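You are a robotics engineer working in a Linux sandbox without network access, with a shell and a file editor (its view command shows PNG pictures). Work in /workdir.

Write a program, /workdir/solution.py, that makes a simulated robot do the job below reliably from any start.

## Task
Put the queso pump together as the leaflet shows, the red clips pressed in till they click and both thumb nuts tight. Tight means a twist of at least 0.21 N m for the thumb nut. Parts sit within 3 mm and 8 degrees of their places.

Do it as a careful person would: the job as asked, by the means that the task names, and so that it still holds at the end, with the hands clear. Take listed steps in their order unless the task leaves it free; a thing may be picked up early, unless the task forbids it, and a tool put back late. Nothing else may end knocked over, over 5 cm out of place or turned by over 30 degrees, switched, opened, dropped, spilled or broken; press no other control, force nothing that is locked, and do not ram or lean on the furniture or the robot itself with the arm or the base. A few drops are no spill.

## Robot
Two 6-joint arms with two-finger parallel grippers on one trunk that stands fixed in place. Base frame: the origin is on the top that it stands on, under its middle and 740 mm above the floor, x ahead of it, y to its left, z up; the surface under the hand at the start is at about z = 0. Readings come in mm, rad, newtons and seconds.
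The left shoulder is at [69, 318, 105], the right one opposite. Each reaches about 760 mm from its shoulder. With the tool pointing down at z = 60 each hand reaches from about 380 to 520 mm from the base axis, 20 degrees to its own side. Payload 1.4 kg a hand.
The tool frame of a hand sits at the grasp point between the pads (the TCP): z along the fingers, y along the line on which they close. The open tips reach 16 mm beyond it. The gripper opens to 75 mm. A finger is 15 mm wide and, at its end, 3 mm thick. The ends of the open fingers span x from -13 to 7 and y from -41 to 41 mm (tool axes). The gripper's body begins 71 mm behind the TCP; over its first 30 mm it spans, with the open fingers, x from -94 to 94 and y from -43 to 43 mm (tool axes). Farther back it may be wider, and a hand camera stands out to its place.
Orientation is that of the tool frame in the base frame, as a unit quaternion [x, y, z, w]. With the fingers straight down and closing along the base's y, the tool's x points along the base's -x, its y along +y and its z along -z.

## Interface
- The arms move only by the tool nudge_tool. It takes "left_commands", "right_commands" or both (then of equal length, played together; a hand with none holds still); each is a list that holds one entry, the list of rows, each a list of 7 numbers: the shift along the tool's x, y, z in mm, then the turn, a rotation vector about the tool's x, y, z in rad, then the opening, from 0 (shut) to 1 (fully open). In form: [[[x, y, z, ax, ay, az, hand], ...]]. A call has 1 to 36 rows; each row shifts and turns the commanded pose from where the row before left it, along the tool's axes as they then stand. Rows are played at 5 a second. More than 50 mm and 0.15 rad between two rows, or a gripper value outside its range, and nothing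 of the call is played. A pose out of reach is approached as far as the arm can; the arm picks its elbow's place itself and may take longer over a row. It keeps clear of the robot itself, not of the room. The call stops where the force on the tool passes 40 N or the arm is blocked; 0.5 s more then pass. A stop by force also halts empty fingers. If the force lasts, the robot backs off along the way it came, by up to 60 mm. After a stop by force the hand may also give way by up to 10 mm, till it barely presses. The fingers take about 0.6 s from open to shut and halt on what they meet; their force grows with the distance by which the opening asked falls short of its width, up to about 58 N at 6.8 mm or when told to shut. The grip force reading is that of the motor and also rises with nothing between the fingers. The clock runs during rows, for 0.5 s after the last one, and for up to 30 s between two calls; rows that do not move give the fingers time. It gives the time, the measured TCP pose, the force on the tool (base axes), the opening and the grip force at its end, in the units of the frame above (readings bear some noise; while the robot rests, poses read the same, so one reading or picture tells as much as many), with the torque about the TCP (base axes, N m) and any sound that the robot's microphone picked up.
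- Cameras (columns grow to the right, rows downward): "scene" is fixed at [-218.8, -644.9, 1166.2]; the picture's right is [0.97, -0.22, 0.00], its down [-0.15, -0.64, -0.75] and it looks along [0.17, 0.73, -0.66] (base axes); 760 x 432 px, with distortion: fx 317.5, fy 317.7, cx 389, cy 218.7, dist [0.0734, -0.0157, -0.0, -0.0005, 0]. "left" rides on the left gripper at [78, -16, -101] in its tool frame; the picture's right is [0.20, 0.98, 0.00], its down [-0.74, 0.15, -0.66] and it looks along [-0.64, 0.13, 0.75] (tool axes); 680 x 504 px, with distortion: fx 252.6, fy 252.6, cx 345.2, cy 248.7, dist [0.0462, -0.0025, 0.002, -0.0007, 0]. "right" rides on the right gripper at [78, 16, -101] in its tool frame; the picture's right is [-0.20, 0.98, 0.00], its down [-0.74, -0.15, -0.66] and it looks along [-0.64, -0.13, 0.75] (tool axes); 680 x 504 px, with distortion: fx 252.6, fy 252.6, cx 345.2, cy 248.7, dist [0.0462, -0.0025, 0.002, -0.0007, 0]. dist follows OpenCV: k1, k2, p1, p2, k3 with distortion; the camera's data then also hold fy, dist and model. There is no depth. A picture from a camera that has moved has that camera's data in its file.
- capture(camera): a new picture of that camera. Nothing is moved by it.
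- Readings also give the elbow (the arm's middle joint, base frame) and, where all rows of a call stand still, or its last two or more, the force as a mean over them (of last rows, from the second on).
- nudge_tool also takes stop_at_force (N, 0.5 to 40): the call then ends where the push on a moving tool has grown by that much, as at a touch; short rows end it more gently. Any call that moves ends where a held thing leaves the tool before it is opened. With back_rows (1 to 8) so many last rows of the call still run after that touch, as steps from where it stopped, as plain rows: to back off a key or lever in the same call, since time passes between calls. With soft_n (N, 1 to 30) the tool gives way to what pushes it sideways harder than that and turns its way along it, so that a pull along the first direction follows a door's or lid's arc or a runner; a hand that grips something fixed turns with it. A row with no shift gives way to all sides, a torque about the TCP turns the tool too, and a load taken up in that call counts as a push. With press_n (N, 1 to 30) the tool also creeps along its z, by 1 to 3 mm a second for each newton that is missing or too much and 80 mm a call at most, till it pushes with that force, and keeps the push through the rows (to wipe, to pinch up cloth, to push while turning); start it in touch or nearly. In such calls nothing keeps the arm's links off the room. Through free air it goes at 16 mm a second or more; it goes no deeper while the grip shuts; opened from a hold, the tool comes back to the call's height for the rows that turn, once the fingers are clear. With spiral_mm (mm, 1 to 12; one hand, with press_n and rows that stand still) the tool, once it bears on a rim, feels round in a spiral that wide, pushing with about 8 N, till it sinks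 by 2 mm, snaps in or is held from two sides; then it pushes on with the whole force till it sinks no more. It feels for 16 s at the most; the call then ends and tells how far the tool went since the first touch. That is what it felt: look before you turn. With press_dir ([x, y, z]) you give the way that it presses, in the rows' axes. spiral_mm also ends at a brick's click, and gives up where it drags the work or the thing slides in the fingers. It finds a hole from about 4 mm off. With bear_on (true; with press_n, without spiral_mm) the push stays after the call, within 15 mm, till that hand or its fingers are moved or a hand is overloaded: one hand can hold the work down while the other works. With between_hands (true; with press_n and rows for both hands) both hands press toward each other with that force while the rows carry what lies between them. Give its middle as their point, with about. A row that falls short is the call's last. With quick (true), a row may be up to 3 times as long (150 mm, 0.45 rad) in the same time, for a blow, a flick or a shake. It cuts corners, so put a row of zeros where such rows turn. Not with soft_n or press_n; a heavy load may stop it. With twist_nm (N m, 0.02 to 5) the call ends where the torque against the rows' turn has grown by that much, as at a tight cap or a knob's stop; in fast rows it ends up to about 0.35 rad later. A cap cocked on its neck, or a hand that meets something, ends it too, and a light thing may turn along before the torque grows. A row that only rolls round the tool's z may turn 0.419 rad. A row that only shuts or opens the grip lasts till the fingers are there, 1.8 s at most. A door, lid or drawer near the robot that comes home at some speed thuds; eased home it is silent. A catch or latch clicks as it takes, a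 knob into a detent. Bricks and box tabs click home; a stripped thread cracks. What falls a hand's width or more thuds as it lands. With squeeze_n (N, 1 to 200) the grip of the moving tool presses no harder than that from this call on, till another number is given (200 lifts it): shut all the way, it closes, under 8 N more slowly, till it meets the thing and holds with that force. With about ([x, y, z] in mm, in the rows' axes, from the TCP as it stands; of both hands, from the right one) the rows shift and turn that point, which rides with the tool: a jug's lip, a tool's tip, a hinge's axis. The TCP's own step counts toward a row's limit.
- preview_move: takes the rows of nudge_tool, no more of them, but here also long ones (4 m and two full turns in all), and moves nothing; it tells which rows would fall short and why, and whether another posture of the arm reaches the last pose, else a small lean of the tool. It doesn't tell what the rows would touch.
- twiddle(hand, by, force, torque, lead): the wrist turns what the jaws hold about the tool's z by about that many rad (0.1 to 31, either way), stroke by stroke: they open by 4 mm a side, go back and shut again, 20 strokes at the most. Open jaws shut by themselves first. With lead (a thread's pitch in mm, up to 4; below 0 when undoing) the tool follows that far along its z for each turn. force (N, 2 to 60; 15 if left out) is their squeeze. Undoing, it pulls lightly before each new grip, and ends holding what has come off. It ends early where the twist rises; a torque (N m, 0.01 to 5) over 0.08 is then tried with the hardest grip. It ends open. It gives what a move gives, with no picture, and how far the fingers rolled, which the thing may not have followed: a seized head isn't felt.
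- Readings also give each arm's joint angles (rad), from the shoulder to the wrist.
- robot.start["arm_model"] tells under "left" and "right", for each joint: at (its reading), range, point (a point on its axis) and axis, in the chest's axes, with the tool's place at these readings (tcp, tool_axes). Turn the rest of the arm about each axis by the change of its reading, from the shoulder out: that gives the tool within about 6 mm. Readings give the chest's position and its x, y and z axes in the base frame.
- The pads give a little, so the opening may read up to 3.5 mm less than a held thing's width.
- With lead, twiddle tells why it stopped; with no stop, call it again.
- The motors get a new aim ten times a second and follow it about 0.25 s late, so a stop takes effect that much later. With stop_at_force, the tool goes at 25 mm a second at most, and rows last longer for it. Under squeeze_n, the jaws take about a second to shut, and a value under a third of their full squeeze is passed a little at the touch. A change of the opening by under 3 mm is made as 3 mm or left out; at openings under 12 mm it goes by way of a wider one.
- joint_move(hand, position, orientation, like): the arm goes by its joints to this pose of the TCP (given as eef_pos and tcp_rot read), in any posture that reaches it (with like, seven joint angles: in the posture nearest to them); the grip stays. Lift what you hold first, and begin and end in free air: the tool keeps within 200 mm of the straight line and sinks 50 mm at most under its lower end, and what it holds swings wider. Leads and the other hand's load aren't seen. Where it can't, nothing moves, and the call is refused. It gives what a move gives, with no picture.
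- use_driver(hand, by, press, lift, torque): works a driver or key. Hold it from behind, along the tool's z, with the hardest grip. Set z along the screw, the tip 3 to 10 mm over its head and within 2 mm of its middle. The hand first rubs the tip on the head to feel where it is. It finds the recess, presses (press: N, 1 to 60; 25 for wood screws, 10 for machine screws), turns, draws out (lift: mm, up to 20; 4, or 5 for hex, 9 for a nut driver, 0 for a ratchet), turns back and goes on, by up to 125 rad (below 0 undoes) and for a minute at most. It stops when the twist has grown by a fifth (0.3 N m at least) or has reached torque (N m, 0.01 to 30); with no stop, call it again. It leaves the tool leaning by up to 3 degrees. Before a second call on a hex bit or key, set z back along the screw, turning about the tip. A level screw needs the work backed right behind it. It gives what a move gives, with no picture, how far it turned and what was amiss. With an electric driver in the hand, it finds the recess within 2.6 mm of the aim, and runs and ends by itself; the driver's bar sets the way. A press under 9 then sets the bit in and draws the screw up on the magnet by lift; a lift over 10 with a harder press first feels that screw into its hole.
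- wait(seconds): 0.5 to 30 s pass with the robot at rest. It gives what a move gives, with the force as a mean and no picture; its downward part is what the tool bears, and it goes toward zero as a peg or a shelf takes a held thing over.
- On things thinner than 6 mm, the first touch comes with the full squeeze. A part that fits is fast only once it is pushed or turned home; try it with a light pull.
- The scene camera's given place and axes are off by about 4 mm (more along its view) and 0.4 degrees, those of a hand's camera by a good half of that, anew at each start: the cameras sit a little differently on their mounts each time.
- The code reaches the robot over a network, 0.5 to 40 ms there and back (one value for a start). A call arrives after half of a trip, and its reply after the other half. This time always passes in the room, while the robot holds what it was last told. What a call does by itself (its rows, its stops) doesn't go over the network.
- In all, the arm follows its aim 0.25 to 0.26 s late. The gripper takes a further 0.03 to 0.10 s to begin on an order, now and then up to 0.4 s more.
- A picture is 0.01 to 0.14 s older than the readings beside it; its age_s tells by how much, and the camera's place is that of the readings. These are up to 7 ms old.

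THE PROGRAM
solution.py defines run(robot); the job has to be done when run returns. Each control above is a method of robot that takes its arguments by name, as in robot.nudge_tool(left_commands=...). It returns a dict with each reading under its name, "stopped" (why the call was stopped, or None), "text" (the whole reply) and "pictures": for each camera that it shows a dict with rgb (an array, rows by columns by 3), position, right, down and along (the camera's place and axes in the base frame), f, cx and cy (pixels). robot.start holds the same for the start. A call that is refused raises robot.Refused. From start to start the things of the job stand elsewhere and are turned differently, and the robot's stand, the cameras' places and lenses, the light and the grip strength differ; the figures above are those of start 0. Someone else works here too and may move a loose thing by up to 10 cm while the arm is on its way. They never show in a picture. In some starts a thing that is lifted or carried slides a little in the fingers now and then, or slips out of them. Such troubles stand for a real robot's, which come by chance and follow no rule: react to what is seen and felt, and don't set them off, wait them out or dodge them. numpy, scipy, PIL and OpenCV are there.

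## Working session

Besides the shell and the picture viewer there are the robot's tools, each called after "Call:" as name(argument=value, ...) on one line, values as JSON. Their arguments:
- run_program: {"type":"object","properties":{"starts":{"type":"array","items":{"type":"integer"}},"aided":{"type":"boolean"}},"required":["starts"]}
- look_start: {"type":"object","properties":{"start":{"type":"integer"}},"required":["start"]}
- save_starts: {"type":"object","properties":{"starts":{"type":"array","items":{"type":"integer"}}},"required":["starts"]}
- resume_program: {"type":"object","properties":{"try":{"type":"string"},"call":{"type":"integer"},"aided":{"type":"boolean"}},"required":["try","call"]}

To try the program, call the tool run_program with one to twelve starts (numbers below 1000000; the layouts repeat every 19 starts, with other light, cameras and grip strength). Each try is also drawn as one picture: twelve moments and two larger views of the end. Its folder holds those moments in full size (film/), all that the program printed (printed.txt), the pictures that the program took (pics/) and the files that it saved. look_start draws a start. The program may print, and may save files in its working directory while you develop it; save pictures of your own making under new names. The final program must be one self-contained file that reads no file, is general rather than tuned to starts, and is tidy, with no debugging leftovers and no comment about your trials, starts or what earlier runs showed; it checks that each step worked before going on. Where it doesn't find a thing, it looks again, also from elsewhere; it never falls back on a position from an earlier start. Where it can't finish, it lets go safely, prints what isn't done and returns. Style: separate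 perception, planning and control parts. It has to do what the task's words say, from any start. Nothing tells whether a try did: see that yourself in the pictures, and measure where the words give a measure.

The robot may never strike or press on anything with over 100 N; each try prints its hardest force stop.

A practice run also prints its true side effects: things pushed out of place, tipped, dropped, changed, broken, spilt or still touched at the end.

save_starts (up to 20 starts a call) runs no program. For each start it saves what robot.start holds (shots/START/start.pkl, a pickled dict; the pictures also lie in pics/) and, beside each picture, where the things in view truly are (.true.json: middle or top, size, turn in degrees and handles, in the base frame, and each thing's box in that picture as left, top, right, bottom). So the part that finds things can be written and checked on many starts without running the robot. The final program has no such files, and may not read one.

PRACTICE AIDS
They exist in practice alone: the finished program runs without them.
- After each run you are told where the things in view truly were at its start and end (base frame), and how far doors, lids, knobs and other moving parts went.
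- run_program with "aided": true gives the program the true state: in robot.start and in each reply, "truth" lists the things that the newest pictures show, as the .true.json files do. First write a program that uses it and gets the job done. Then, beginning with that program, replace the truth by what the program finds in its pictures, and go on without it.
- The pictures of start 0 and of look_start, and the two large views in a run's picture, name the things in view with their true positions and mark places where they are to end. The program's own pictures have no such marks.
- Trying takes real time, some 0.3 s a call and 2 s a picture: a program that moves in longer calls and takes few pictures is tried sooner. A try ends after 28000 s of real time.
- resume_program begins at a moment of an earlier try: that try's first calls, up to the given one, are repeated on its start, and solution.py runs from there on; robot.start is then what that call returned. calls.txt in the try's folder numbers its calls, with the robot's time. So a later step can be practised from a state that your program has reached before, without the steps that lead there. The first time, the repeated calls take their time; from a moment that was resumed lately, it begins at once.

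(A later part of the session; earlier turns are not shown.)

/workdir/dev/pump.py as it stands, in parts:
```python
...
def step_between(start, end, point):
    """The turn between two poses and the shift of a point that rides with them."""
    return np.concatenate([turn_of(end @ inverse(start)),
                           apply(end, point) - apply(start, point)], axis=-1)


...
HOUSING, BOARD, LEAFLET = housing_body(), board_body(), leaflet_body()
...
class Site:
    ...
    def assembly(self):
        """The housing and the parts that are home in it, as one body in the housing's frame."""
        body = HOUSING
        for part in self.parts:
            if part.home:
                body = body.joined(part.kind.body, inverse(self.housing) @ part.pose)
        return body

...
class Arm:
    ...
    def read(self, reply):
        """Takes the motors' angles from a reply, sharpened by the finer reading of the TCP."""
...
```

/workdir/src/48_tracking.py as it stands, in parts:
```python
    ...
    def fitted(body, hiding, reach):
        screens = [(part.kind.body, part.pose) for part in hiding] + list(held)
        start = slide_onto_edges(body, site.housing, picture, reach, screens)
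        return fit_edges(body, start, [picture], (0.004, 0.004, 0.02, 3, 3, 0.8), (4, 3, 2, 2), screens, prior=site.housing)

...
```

View /workdir/v.png

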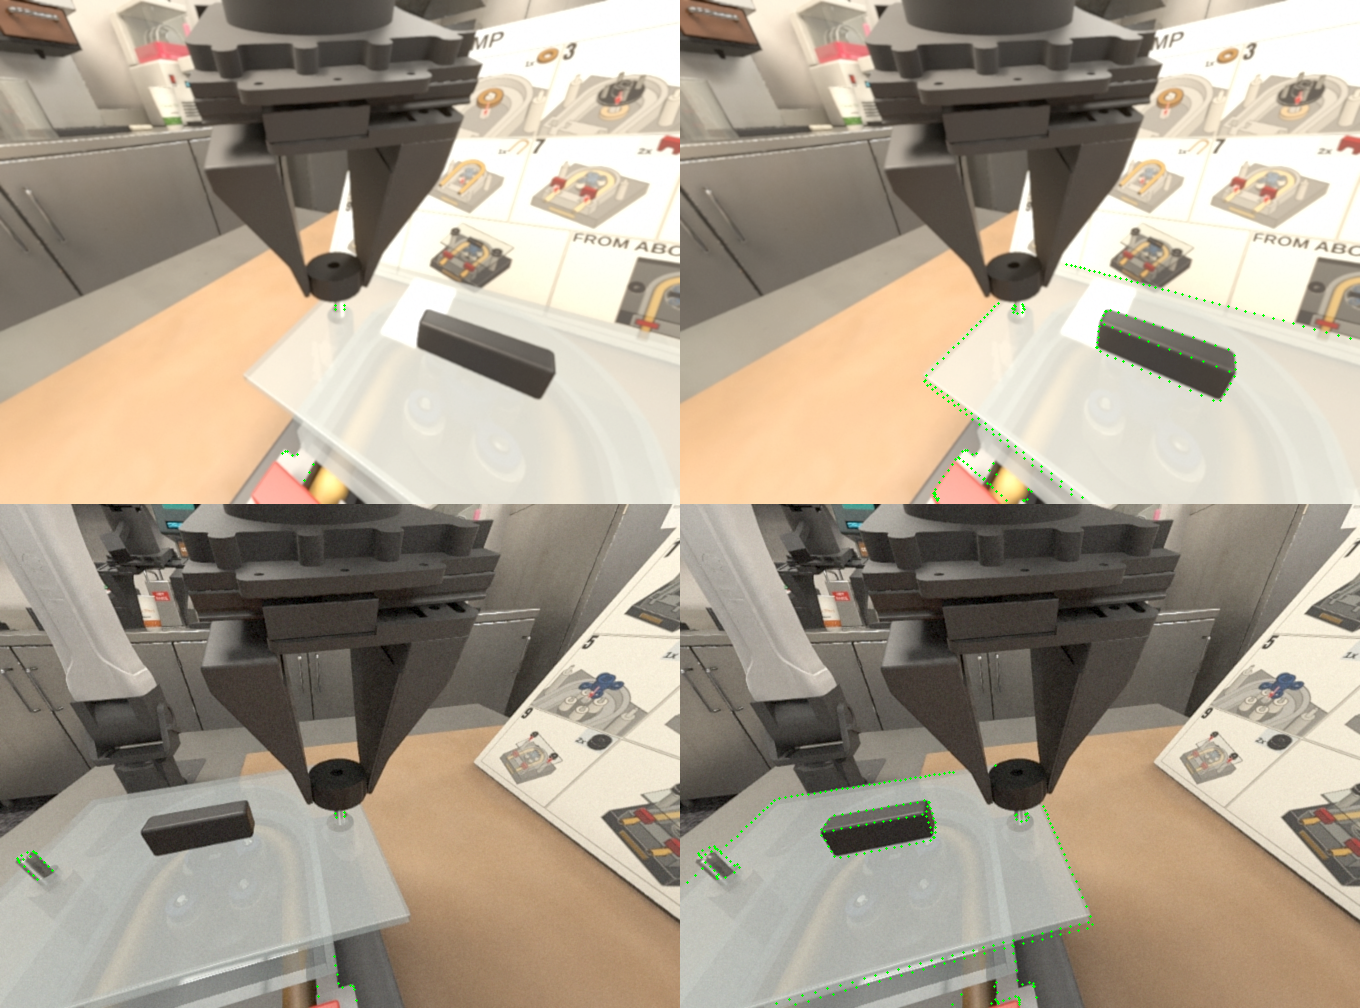

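```bash
cd /workdir && ls && wc -l src/* && cat src/48_tracking.py && cat src/50_terrain.py
```

```text
all_truth.txt
build.py
dev
pics
runs
shots
solution.py
src
src_bak_024
src_bak_031
start0
v.png
v_0.15.png
v_0.5.png
v_1.0.png
    57 src/00_head.py
    92 src/10_geometry.py
   299 src/20_shapes.py
   135 src/25_parts.py
   129 src/30_kinematics.py
   250 src/40_picture.py
   145 src/42_housing.py
   131 src/44_site.py
   198 src/46_parts.py
    97 src/48_tracking.py
   230 src/50_terrain.py
   181 src/55_grasping.py
    92 src/56_pushing.py
    60 src/58_views.py
   175 src/70_control.py
   158 src/75_touch.py
   106 src/80_crew.py
   148 src/82_finding.py
   269 src/85_handling.py
   109 src/90_job.py
  3061 total
# ----------------------------------------------------------------------------------------------
# Perception: following things that have been found
# ----------------------------------------------------------------------------------------------

def follow_housing(picture, site, held=()):
    """The housing's pose as a picture shows it.  If it has been moved, the site is told.

    Where too little of it shows, the parts in it still tell whether it has been moved by much.
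    """
    def fitted(body, hiding, reach):
        screens = [(part.kind.body, part.pose) for part in hiding] + list(held)
        start = slide_onto_edges(body, site.housing, picture, reach, screens)
        return fit_edges(body, start, [picture], (0.004, 0.004, 0.02, 3, 3, 0.8), (4, 3, 2, 2), screens, prior=site.housing)

    fit = fitted(HOUSING, site.parts, 6)
    if fit.length < 300:
        fit = fitted(site.assembly(), [part for part in site.parts if not part.home], 12)
        in_place = norm(step_between(site.housing, fit.pose, 100 * Z)[3:5]) < 2.5
        if fit.length < 400 or in_place and fit.support > 0.5:
            return site.housing
    if fit.support < 0.5:
        raise Astray('the housing is not where it was')
    step = step_between(site.housing, fit.pose, 70 * Z) * (0, 0, 1, 1, 1, 0)
    if norm(step * (0, 0, 80, 1, 1, 0)) > 1.0:
        site.move_housing(moved(site.housing, step, place_of(site.housing)))
    return fit.pose


def register(picture, site, held=()):
    """Puts a picture's camera where the housing in it says; gives the way back to the arm's frame."""
    back = follow_housing(picture, site, held)
    back = back @ inverse(site.housing)
    picture.pose, picture.tool = inverse(back) @ picture.pose, inverse(back) @ picture.tool
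    picture.from_world = inverse(picture.pose)
    return back


def follow_rotor(pictures, site, held=()):
    """Corrects the pose of the mounted rotor within its play; its rollers go along."""
    rotor = next(part for part in site.parts if part.kind is ROTOR)
    screens = site.screens(rotor.middle, rotor) + list(held)
    fit = fit_edges(ROTOR.body, rotor.pose, pictures, (0.002, 0.002, 0.02, 0.25, 0.25, 0.1), (3, 2, 2), screens)
    if fit.support > 0.4:
        for part in site.parts:
            if part.kind is ROLLER and part.seat is not None:
                part.pose = fit.pose @ inverse(rotor.pose) @ part.pose
        rotor.pose = fit.pose


def follow_part(part, pictures, site, twins=False):
    """Corrects the pose of a loose part from pictures; tells whether the last one still shows it."""
    kind, screens = part.kind, site.screens(part.middle, part)
    start = likeliest(kind.body, part.pose[None], pictures, (7.5, 7.5, 0), screens)[0]
    fit = fit_edges(kind.body, start, pictures, (0.06, 0.06, 0.1, 3, 3, 1.5), (5, 4, 3, 2, 2), screens)
    if twins:
        fit = truest_twin(kind, fit, pictures, screens)
    fit = at_rest(kind, fit, pictures, screens, site) or above_ground(kind, fit, pictures, screens, site)
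    last = fit_edges(kind.body, fit.pose, pictures[-1:], (0.03, 0.03, 0.03, 2, 2, 1), (4, 3, 2), screens)
    there = fit.support > kind.plain and (last.support > 0.45 or last.length < 40)
    if there:
        part.pose = fit.pose
    return there


def follow_held(kind, grasp, picture):
    """The grasp as a picture shows it, which differs if the part has slid; None if it's gone."""
    pose = picture.tool @ inverse(grasp.pose)
    stayed = fit_edges(kind.body, pose, [picture], (0.006, 0.006, 0.006, 0.3, 0.3, 0.3), (3, 2, 2))
    best = fit_edges(kind.body, pose, [picture], (0.05, 0.15, 0.05, 3, 1, 3), (6, 4, 3, 2, 2), axes=picture.tool)
    if best.support < 0.65:
        pinch = apply(picture.tool, 10 * Z)
        tried = np.array([moved(pose, np.r_[angle * picture.tool[:3, 1], 0, 0, 0], pinch)
                          for angle in np.arange(-60, 61, 4 if kind.large else 10) * DEG])
        fits = [fit_edges(kind.body, start, [picture], (0.05, 0.15, 0.05, 3, 1, 3), (4, 3, 2, 2), axes=picture.tool)
                for start in likeliest(kind.body, tried, [picture], (9, 9, 0))]
        best = max(fits + [best], key=lambda fit: fit.merit)
    if stayed.support > best.support - 0.06:
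        best = stayed
    return Grasp(inverse(best.pose) @ picture.tool, grasp.width, 0.0, grasp.mounting_cost) if best.support > 0.42 else None


def first_held(reach, kind, picture):
    """The grasp just after the fingers have shut, when the part still has its old height."""
    planned, found = inverse(reach.grasp.pose), inverse(picture.tool) @ reach.pose
    step = step_between(planned, found, kind.body.middle) * (0, 1, 0, 1, 0, 1)
    pose = picture.tool @ moved(planned, step, apply(planned, kind.body.middle))
    fit = fit_edges(kind.body, pose, [picture], (0.012, 0.012, 0.05, 2, 2, 0.5), (5, 4, 3, 2, 2))
    return Grasp(inverse(fit.pose if fit.support > 0.5 else pose) @ picture.tool, reach.grasp.width, 0.0, reach.grasp.mounting_cost)


def fit_at_seat(part, seat, pictures, site):
    """The fit of a part that has been put in: in its seat, or wherever it has stuck on the way."""
    kind, screens = part.kind, site.screens(part.middle, part)
    higher = shift(np.outer(np.arange(0, kind.entry + 5, 2.5), site.housing[:3, 2])) @ seat
    fits = [fit_edges(kind.body, start, pictures, (0.03, 0.03, 0.06, 0.7, 0.7, 1.5), (4, 3, 2, 2), screens)
            for start in [part.pose, *likeliest(kind.body, higher, pictures, (1.5, 1.5, 0), screens, 2)]]
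    return max(fits, key=lambda fit: fit.support + 0.08 * (fit is fits[0]))
# ----------------------------------------------------------------------------------------------
# Planning: free space and paths
# ----------------------------------------------------------------------------------------------

class Terrain:
    """The height of everything that a hand must stay above, on a grid of 1 mm."""

    CORNER = np.array([-250.0, -950.0])
    CELLS = (1100, 1900)

    UNSEEN = 135.0

    def __init__(self, site, arms=(), without=None):
        """arms holds a model and a posture for each arm that is in the way."""
        self.heights = np.full(self.CELLS, self.UNSEEN, 'f4')
        self.widened = {}
        self.strays = BOARD_TOP + (46 if COVER in site.missing else 26)      # how high a part may lie unseen
        if site.surveyed:
            known = apply(site.board, lifted(rectangle(-800, 600, -540, 540), 0))[:, :2] - self.CORNER
            cv2.fillConvexPoly(self.heights, known[:, ::-1].astype('i4'), 0)
            self.add_prism(apply(site.board, BOARD.corners)[:, :2], BOARD_TOP)
            for body, pose in site.bodies(without):
                self.add(body, pose)
        for outline, top in site.heaps:
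            self.add_prism(outline, top)
        doubt = 10 if site.surveyed else 40
        depth, half_width, height = LEAFLET.corners.max(0)
        for x in np.arange(0, depth, 6):
            strip = rectangle(x - doubt, depth + 60, -half_width - doubt, half_width + doubt)
            self.add_prism(apply(site.leaflet, lifted(strip, 0))[:, :2], BOARD_TOP + (x + 6) * height / depth)
        self.add_disc(np.zeros(2), MAST, 900)
        for foot in FOOT.values():
            self.add_disc(foot, 42, 75)
            self.add_prism(foot[:2] + rectangle(-24, 24, -94, 94), 16)
        for model, joints in arms:
            places = place_of(model.foot @ np.array(link_frames(joints)))
            for start, end, radius in zip(places[1:], places[2:], (55, 55, 75, 75, 115)):
                self.add_prism(np.vstack([ring(radius, around(16), place[:2]) for place in (start, end)]), 900)

    def add(self, body, pose):
        for corners in body.solids:
            corners = apply(pose, corners)
            self.add_prism(corners[:, :2], corners[:, 2].max())

    def add_disc(self, centre, radius, top):
        self.add_prism(ring(radius, around(16), centre[:2]), top)

    def add_prism(self, corners, top):
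        cells = corners - self.CORNER - 0.5
        low = np.clip(cells.min(0).astype(int) - 1, 0, self.CELLS)
        high = np.clip(cells.max(0).astype(int) + 3, 0, self.CELLS)
        window = self.heights[low[0]:high[0], low[1]:high[1]]
        if window.size:
            outline = cv2.convexHull(np.round((cells - low)[:, ::-1] * 16).astype('i4'))
            np.maximum(window, cv2.fillConvexPoly(np.zeros_like(window), outline, float(top), shift=4), out=window)

    def height_near(self, points, radius):
        """The greatest height within a radius of each point."""
        cell = 1 if radius < 5 else 2 if radius < 14 else 5
        if radius not in self.widened:
            pooled = cv2.dilate(self.heights, np.ones((cell, cell)), anchor=(0, 0))[::cell, ::cell]
            size = 2 * round(radius / cell) + 1
            self.widened[radius] = cv2.dilate(pooled, cv2.getStructuringElement(cv2.MORPH_ELLIPSE, (size, size)))
        heights = self.widened[radius]
        rows, columns = (np.clip(((points[..., axis] - self.CORNER[axis]) / cell).astype('i4'), 0, size - 1)
                         for axis, size in enumerate(heights.shape))
        return heights[rows, columns]

    def clears(self, points, beside, above):
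        """Whether all points of each set keep these gaps."""
        return (points[..., 2] > self.height_near(points, beside) + above).all(-1)


@lru_cache(maxsize=None)
def hand_points(side, opening):
    """Points on a hand: close together on the ends of the fingers, farther apart on the rest."""
    ends = fingers_body(opening, FINGER[:4]).skin(3.0)
    rest = hand_body(opening, FINGER[3:])
    camera = Body()
    lens = np.array([78, -16 if side == 'left' else 16, -101])
    housing = np.vstack([lifted(rectangle(-21, 21, -21, 21), z) for z in (0, -23)])
    camera.solid(apply(shift(lens) @ turn(Y, -40 * DEG), housing), lifted(rectangle(0, 6, -20, 20), -110))
    return ends.astype('f4'), np.vstack([rest.skin(12.0), camera.skin(12.0)]).astype('f4')


def to_pillars(points):
    """How far points lie from the nearest of the robot's mast and feet, as seen from above."""
    return norm(points[..., None, :2] - PILLARS, axis=-1).min(-1)


def gap_to_robot(side, joints, hand):
    """For each posture, how far the points of a hand stay from the room that the robot's body claims."""
    frames = link_frames(joints)
    x, y, z = np.moveaxis(apply((inverse(frames[1]) @ frames[6]).astype('f4'), hand), -1, 0)
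    along_arm = np.clip(z, -10, LINKS[2, 2])
    upper_arm = np.sqrt(x ** 2 + y ** 2 + (z - along_arm) ** 2) - np.interp(along_arm, (30, 80), (48, 41))
    x, y, z = np.moveaxis(apply(frames[6].astype('f4'), hand) + FOOT[side], -1, 0)
    ahead, outward = x - FOOT[side][0], np.abs(y) - abs(FOOT[side][1])
    feet = np.max([np.abs(ahead) - 43, np.abs(outward) - 113, z - 70], axis=0)
    other_arm = np.where(y * FOOT[side][1] < 0, np.hypot(ahead, outward - LINKS[1, 0]) - 48, np.inf)
    return np.min([upper_arm, feet, other_arm, np.hypot(x, y) - MAST], axis=(0, -1))


class Navigator:
    """Tells for one arm which postures are free, and finds paths between them."""

    TRANSIT = 14
    RISE = 10.0

    def __init__(self, model, terrain):
        self.model, self.terrain = model, terrain

    def free(self, joints, opening, gap, above=None, load=None, to_robot=None):
        """For each posture, whether the hand and the points of its load keep a gap to all else."""
        above, to_robot = gap if above is None else above, to_robot or 2.5 + gap / 2
        frames = [(self.model.foot @ frame).astype('f4') for frame in link_frames(joints)]
        wrist = np.stack([apply(frames[2], (150, 0, 40)), place_of(frames[3]), place_of(frames[4]),
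                          apply(frames[4], (0, 0, 55))], axis=1)
        ends, rest = hand_points(self.model.side, round(opening))
        free = self.terrain.clears(wrist, 42, 40)
        for points, beside, over in ((rest, gap + 6, above + 2), (ends, gap, above), (load, gap + 2, above)):
            if points is not None and free.any():
                turns = np.swapaxes(frames[6][free, :3, :3], 1, 2)
                points = points.astype('f4') @ turns + frames[6][free, None, :3, 3]
                free[free] = self.terrain.clears(points, beside, over)
        free[free] = self.elbow_room(joints[free], opening) > to_robot
        return free

    def elbow_room(self, joints, opening):
        """The hand's gap to the robot's body.  The robot judges that by its motors, and halts if there is none."""
        model, gaps = self.model, np.full(len(joints), 99.0)
        near = to_pillars(place_of(model.tool(joints))) < 290 if len(joints) else []
        if np.any(near):
            ends, rest = hand_points(model.side, round(opening))
            hand = np.vstack([ends[::12], rest[::2]])
            gaps[near] = np.minimum(gap_to_robot(model.side, joints[near] - model.errors[:6], hand),
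                                    gap_to_robot(model.side, joints[near], hand) + 6)
        return gaps

    def in_reach(self, joints, room=0.05):
        """Whether postures keep off the joints' limits, and the wrist off the arm's own axis."""
        with np.errstate(invalid='ignore'):
            return (self.model.room(joints) > room) & (wrist_out(joints) > 45) & (joints[..., 2] > -1.05)

    def above(self, tool, height, opening):
        """The posture at a height over a pose, or as near to that as the arm gets."""
        postures = self.model.solve(shift(np.outer(np.arange(0, height + 1, 5), way_up(tool))) @ tool)
        postures = postures[:max(np.cumprod(self.in_reach(postures, 0.03)).sum(), 1)]
        gaps = self.elbow_room(postures, opening)
        return postures[np.cumprod(gaps >= min(gaps[0], 4)).sum() - 1]

    def aloft(self, postures, opening, gap, load):
        """Whether postures are fit to travel in: free, and above any part that was moved unseen."""
        tips = apply(self.model.tool(postures), FINGERTIP)
        return tips[:, 2].min() > self.terrain.strays + gap and self.free(postures, opening, gap, load=load).all()

    def ascent(self, joints, opening, load):
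        """Postures that lead up from one, and aside if need be, until there is room to travel."""
        path = [joints]
        while len(path) < 25:
            if self.aloft(path[-1][None], opening, self.TRANSIT, load):
                return path
            path.append(self.step_up(path[-1], opening, load))
        for by in (20, 40, 70):
            for count in range(4, len(path), 3):
                aside = self.model.solve(shift(lifted(ring(by, around(8)), 0)) @ self.model.tool(path[count]))
                for posture in aside[self.in_reach(aside, 0.02)]:
                    if self.aloft(np.array([posture]), opening, self.TRANSIT, load):
                        return path[:count + 1] + [posture]
        return path[:8]

    def step_up(self, joints, opening, load):
        """A posture a little higher: straight up if that can be, else tilted or farther from the robot's body."""
        model, wanted = self.model, 3 + self.TRANSIT / 2
        tool = model.tool(joints)
        straight = model.solve(shift(self.RISE * way_up(tool)) @ tool)
        if self.in_reach(straight, 0.02) and self.elbow_room(straight[None], opening)[0] > wanted:
            return straight
        tilted = [model.raised(joints, self.RISE, self.RISE * outward) for outward in (0, 0.5, 1, 1.5)]
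        options = np.vstack([straight, tilted, model.solve(shift(lifted(ring(self.RISE, around(8)), self.RISE / 2)) @ tool)])
        merits = np.where(self.in_reach(options, 0.02), -0.1 * np.arange(len(options)), -np.inf)
        fit = np.isfinite(merits)
        merits[fit] += np.minimum(self.elbow_room(options[fit], opening), wanted)
        merits[2:][fit[2:]] -= 50 * ~self.free(options[2:][fit[2:]], opening, 3, load=load, to_robot=-9)
        return options[merits.argmax()] if merits.max() > -25 else tilted[0]

    def passable(self, path, opening, load):
        postures = between(np.array(path), 0.04)
        least = min(40, wrist_out(postures[[0, -1]]).min() - 1)
        return ((self.model.room(postures) > 0) & (wrist_out(postures) > least)).all() and self.aloft(postures, opening, self.TRANSIT - 4, load)

    def route(self, start, goal, opening, load=None):
        """A path of postures that rises from the start and comes straight down on the goal."""
        up, down = self.ascent(start, opening, load), self.ascent(goal, opening, load)
        for vias in self.detours(up[-1], down[-1]):
            if self.passable([up[-1], *vias, down[-1]], opening, load):
                return np.array(up + vias + down[::-1])
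        raise Setback('no free path for the ' + self.model.side + ' arm')

    def detours(self, start, goal):
        """Ever longer ways round whatever lies between two postures."""
        yield []
        for height in (25, 50, 80, 120, 170):
            first, middle, last = (self.model.raised(q, height) for q in (start, (start + goal) / 2, goal))
            yield from ([middle], [first], [last], [first, last], [first, middle, last])
        chance = np.random.default_rng(0)
        for _ in range(200):
            aloft = np.array([0, -0.3, 0.2, 1.1, 0, 0]) + chance.normal(0, 0.3, 6)
            first, last = (np.r_[q[0], aloft[1:5], q[5]] for q in (start, goal))
            lift = chance.uniform(0, 80)
            yield [self.model.raised(start, lift), first, last, self.model.raised(goal, lift)]
            yield [self.model.raised((start + goal) / 2, lift) + chance.normal(0, 0.3, 6)]
            first[0] = last[0] = chance.uniform(0.3, 0.9) * (start[0] + goal[0]) / 2
            yield [first, last]


def way_up(tools):
    """The steepest direction in which fingers can leave what lies between them."""
    closing = tools[..., :3, 1]
    return unit(Z - closing * closing[..., 2:])


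def between(path, step):
    """A path of postures with more of them put in, so that no joint moves by more than a step."""
    lengths = np.r_[0, np.cumsum(np.abs(np.diff(path, axis=0)).max(1))]
    return along(path, lengths, np.union1d(lengths, np.arange(0, lengths[-1], step)))


def along(path, lengths, stations):
    return np.column_stack([np.interp(stations, lengths, angles) for angles in path.T])
```

```bash
cd /workdir && python3 - <<'E'
import re
p='src/48_tracking.py'
s=open(p).read()
old="""    fit = fitted(HOUSING, site.parts, 6)
    if fit.length < 300:
        fit = fitted(site.assembly(), [part for part in site.parts if not part.home], 12)
        in_place = norm(step_between(site.housing, fit.pose, 100 * Z)[3:5]) < 2.5
        if fit.length < 400 or in_place and fit.support > 0.5:
            return site.housing
"""
new="""    fit = fitted(HOUSING, site.parts, 6)
    if fit.length < 300:
        fit = fitted(site.assembly(), [part for part in site.parts if not part.home], 12)
        in_place = norm(step_between(site.housing, fit.pose, 100 * Z)[3:5]) < 2.5
        if fit.length < 400 or in_place and fit.support > 0.38:
            return site.housing
"""
assert old in s
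open(p,'w').write(s.replace(old,new))
p='src/50_terrain.py'
s=open(p).read()
old="BOARD_TOP + (x + 6) * height / depth)"
new="BOARD_TOP + min(1.6 * (x + 6) / depth, 1) * height)"
assert old in s
open(p,'w').write(s.replace(old,new))
E
grep -n "LEAFLET" src/*.py | head -20; cat src/00_head.py; cat build.py; cat src/90_job.py
```

```text
src/20_shapes.py:132:LEAFLET_ON_BOARD = shift((74.5, 0, BOARD_TOP))
src/20_shapes.py:273:HOUSING, BOARD, LEAFLET = housing_body(), board_body(), leaflet_body()
src/42_housing.py:31:    fits = [fit_edges(BOARD, guess, pictures, LEVEL, spans, [(HOUSING, housing), (LEAFLET, guess @ LEAFLET_ON_BOARD)])
src/42_housing.py:58:            colours, shown = grid.lay_out(picture, height + RACE_TOP, [(LEAFLET, board @ LEAFLET_ON_BOARD)])
src/44_site.py:29:        return self.board @ LEAFLET_ON_BOARD
src/44_site.py:33:        return [(HOUSING, self.housing), (LEAFLET, self.leaflet)]
src/46_parts.py:66:    taken += [apply(site.leaflet @ shift(-18 * X), LEAFLET.corners)]
src/50_terrain.py:27:        depth, half_width, height = LEAFLET.corners.max(0)
"""Puts the queso pump together with two soft arms and their hand cameras.

Lengths are in mm, angles in rad, and a pose is a 4 x 4 matrix.  The parts of the program:

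  Geometry    poses.
  Shapes      the pump's parts, the furniture and the hand, as convex solids with their edges.
  Kinematics  where an arm truly is, given its readings, and how to get it somewhere.
  Perception  finds things in pictures and fits their edges; calibrates the arms on the housing.
  Planning    chooses grasps, places to turn a part over, views and paths that touch nothing.
  Control     plays paths on the soft joints, grips and presses.
  Job         the leaflet's steps, each one checked before the next.
"""
from contextlib import contextmanager, suppress
from copy import copy
from dataclasses import dataclass, field, replace
from functools import cached_property, lru_cache

import cv2
import numpy as np
from numpy.linalg import norm
from scipy.spatial import ConvexHull
from scipy.spatial.transform import Rotation

DEG = np.pi / 180


class Setback(Exception):
    """A step did not work out; the message says what was seen or felt."""


class Astray(Setback):
    """The housing is no longer where it was."""


class Blocked(Setback):
    """A hand has met something that should not be there."""


class Slipped(Setback):
    """The robot has felt a held thing leave the fingers."""


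class Lost(Exception):
    """The job cannot be finished."""


# A sum that has nothing to go on, such as a fit to an empty view, counts as a setback too.
SETBACKS = (Setback, ArithmeticError, LookupError, ValueError, RuntimeError, cv2.error)


@contextmanager
def noted():
    """Prints a setback instead of passing it on."""
    try:
        yield
    except SETBACKS as setback:
        print(setback)
"""joins src/*.py into one program; with a name, appends that development hook"""
import glob,sys
code='\n\n'.join(open(f).read().rstrip()+'\n' for f in sorted(glob.glob('/workdir/src/[0-9]*.py')))
open('/workdir/dev/pump.py','w').write(code)
if len(sys.argv)>1:
    if sys.argv[1]=='final': open('/workdir/solution.py','w').write(code)
    else: open('/workdir/solution.py','w').write("import os\nos.environ['OMP_NUM_THREADS']='1'\n"+code+'\n\n'+open(f'/workdir/dev/{sys.argv[1]}.py').read())
# ----------------------------------------------------------------------------------------------
# Job: the leaflet's steps
# ----------------------------------------------------------------------------------------------

class Job:
    """Goes through the steps in their order, and tries a step again after a setback."""

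    def __init__(self, crew):
        self.crew, self.site, self.handling = crew, crew.site, Handling(crew)

    def assemble(self):
        for kind in STEPS:
            if kind is TUBE:
                for later in AFTER_TUBE:
                    self.make_room(later)
            while self.left_to_do(kind):
                self.advance(kind)

    def left_to_do(self, kind):
        open_seats = len(self.site.open_seats(kind))
        return 2 * open_seats + len(self.site.slack_nuts()) if kind is NUT else open_seats

    def advance(self, kind):
        """Gets one more part into its seat, or one more nut tight."""
        before = self.left_to_do(kind)
        if not self.persist(kind, self.site.loose, lambda: self.left_to_do(kind) < before, moves=48, mounting=True):
            raise Lost(f'the {kind.name} could not be put in')

    def make_room(self, kind):
        """Gets parts out of tight corners, while the tube does not yet bar the way."""
        def done():
            return not (self.crew.held or kind in self.site.missing or self.handling.cornered(kind))

        self.persist(kind, self.handling.cornered, done, moves=21, mounting=False)

    def persist(self, kind, wanted, done, moves, mounting):
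        """Works on the wanted parts of a kind till it is done or too much has gone wrong; tells which."""
        setbacks, in_this_grasp, astray = 0, 0, False
        self.handling.begin_anew()
        for _ in range(moves):
            try:
                if astray:
                    find_housing_again(self.crew)
                    astray = False
                elif done():
                    return True
                else:
                    self.next_move(kind, wanted, to_seat=mounting and in_this_grasp < 3)
            except SETBACKS as setback:
                print(f'{kind.name}: {setback}')
                astray = astray or isinstance(setback, Astray) or isinstance(setback, Blocked) and self.crew.by_housing
                setbacks, in_this_grasp = setbacks + 1, in_this_grasp + 1
                self.regain()
            if setbacks > moves / 3:
                break
            in_this_grasp *= self.crew.held is not None
        return done()

    def next_move(self, kind, wanted, to_seat):
        site, held = self.site, self.crew.held
        if site.slack_nuts():
            self.handling.screw_down(site.slack_nuts()[0])
        elif held:
            self.handling.deliver(to_seat and held.kind is kind)
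        elif kind not in site.missing and (parts := wanted(kind)):
            self.handling.fetch(parts)
        elif not any(hunt(self.crew, kind, []) or site.loose(kind) for _ in range(2)):
            raise Lost(f'the {kind.name} is nowhere in view')

    def regain(self):
        """Gets the hand clear after a setback, and notes where a part has slipped out of it."""
        crew, held = self.crew, self.crew.held
        with noted():
            if held:
                held.arm.grip(0, held.kind.squeeze)
            if held and held.arm.width < min(held.grasp.width - 7, 8):
                self.site.missing[held.kind], crew.held = place_of(held.pose), None
            if crew.working:
                crew.rise(crew.working)

    def withdraw(self):
        """Puts down what is still held, and takes the hands away."""
        for _ in range(4):
            try:
                if self.crew.held:
                    self.handling.deliver(to_seat=False)
                return self.crew.park()
            except SETBACKS as setback:
                print(setback)
                self.regain()

    def report(self):
        undone = [kind.name for kind in STEPS if self.left_to_do(kind)]
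        print('not done: ' + ', '.join(undone) if undone else 'done: the pump is together and both nuts are tight')


def run(robot):
    overview = Picture(robot.start['pictures']['scene'])
    try:
        job = Job(Crew(robot, Site(find_board(robot, overview))))
    except SETBACKS as setback:
        return print(f'nothing is done: {setback}')
    try:
        survey(job.crew, overview)
        job.assemble()
    except (*SETBACKS, Lost) as trouble:
        print(trouble)
    job.withdraw()
    job.report()
```

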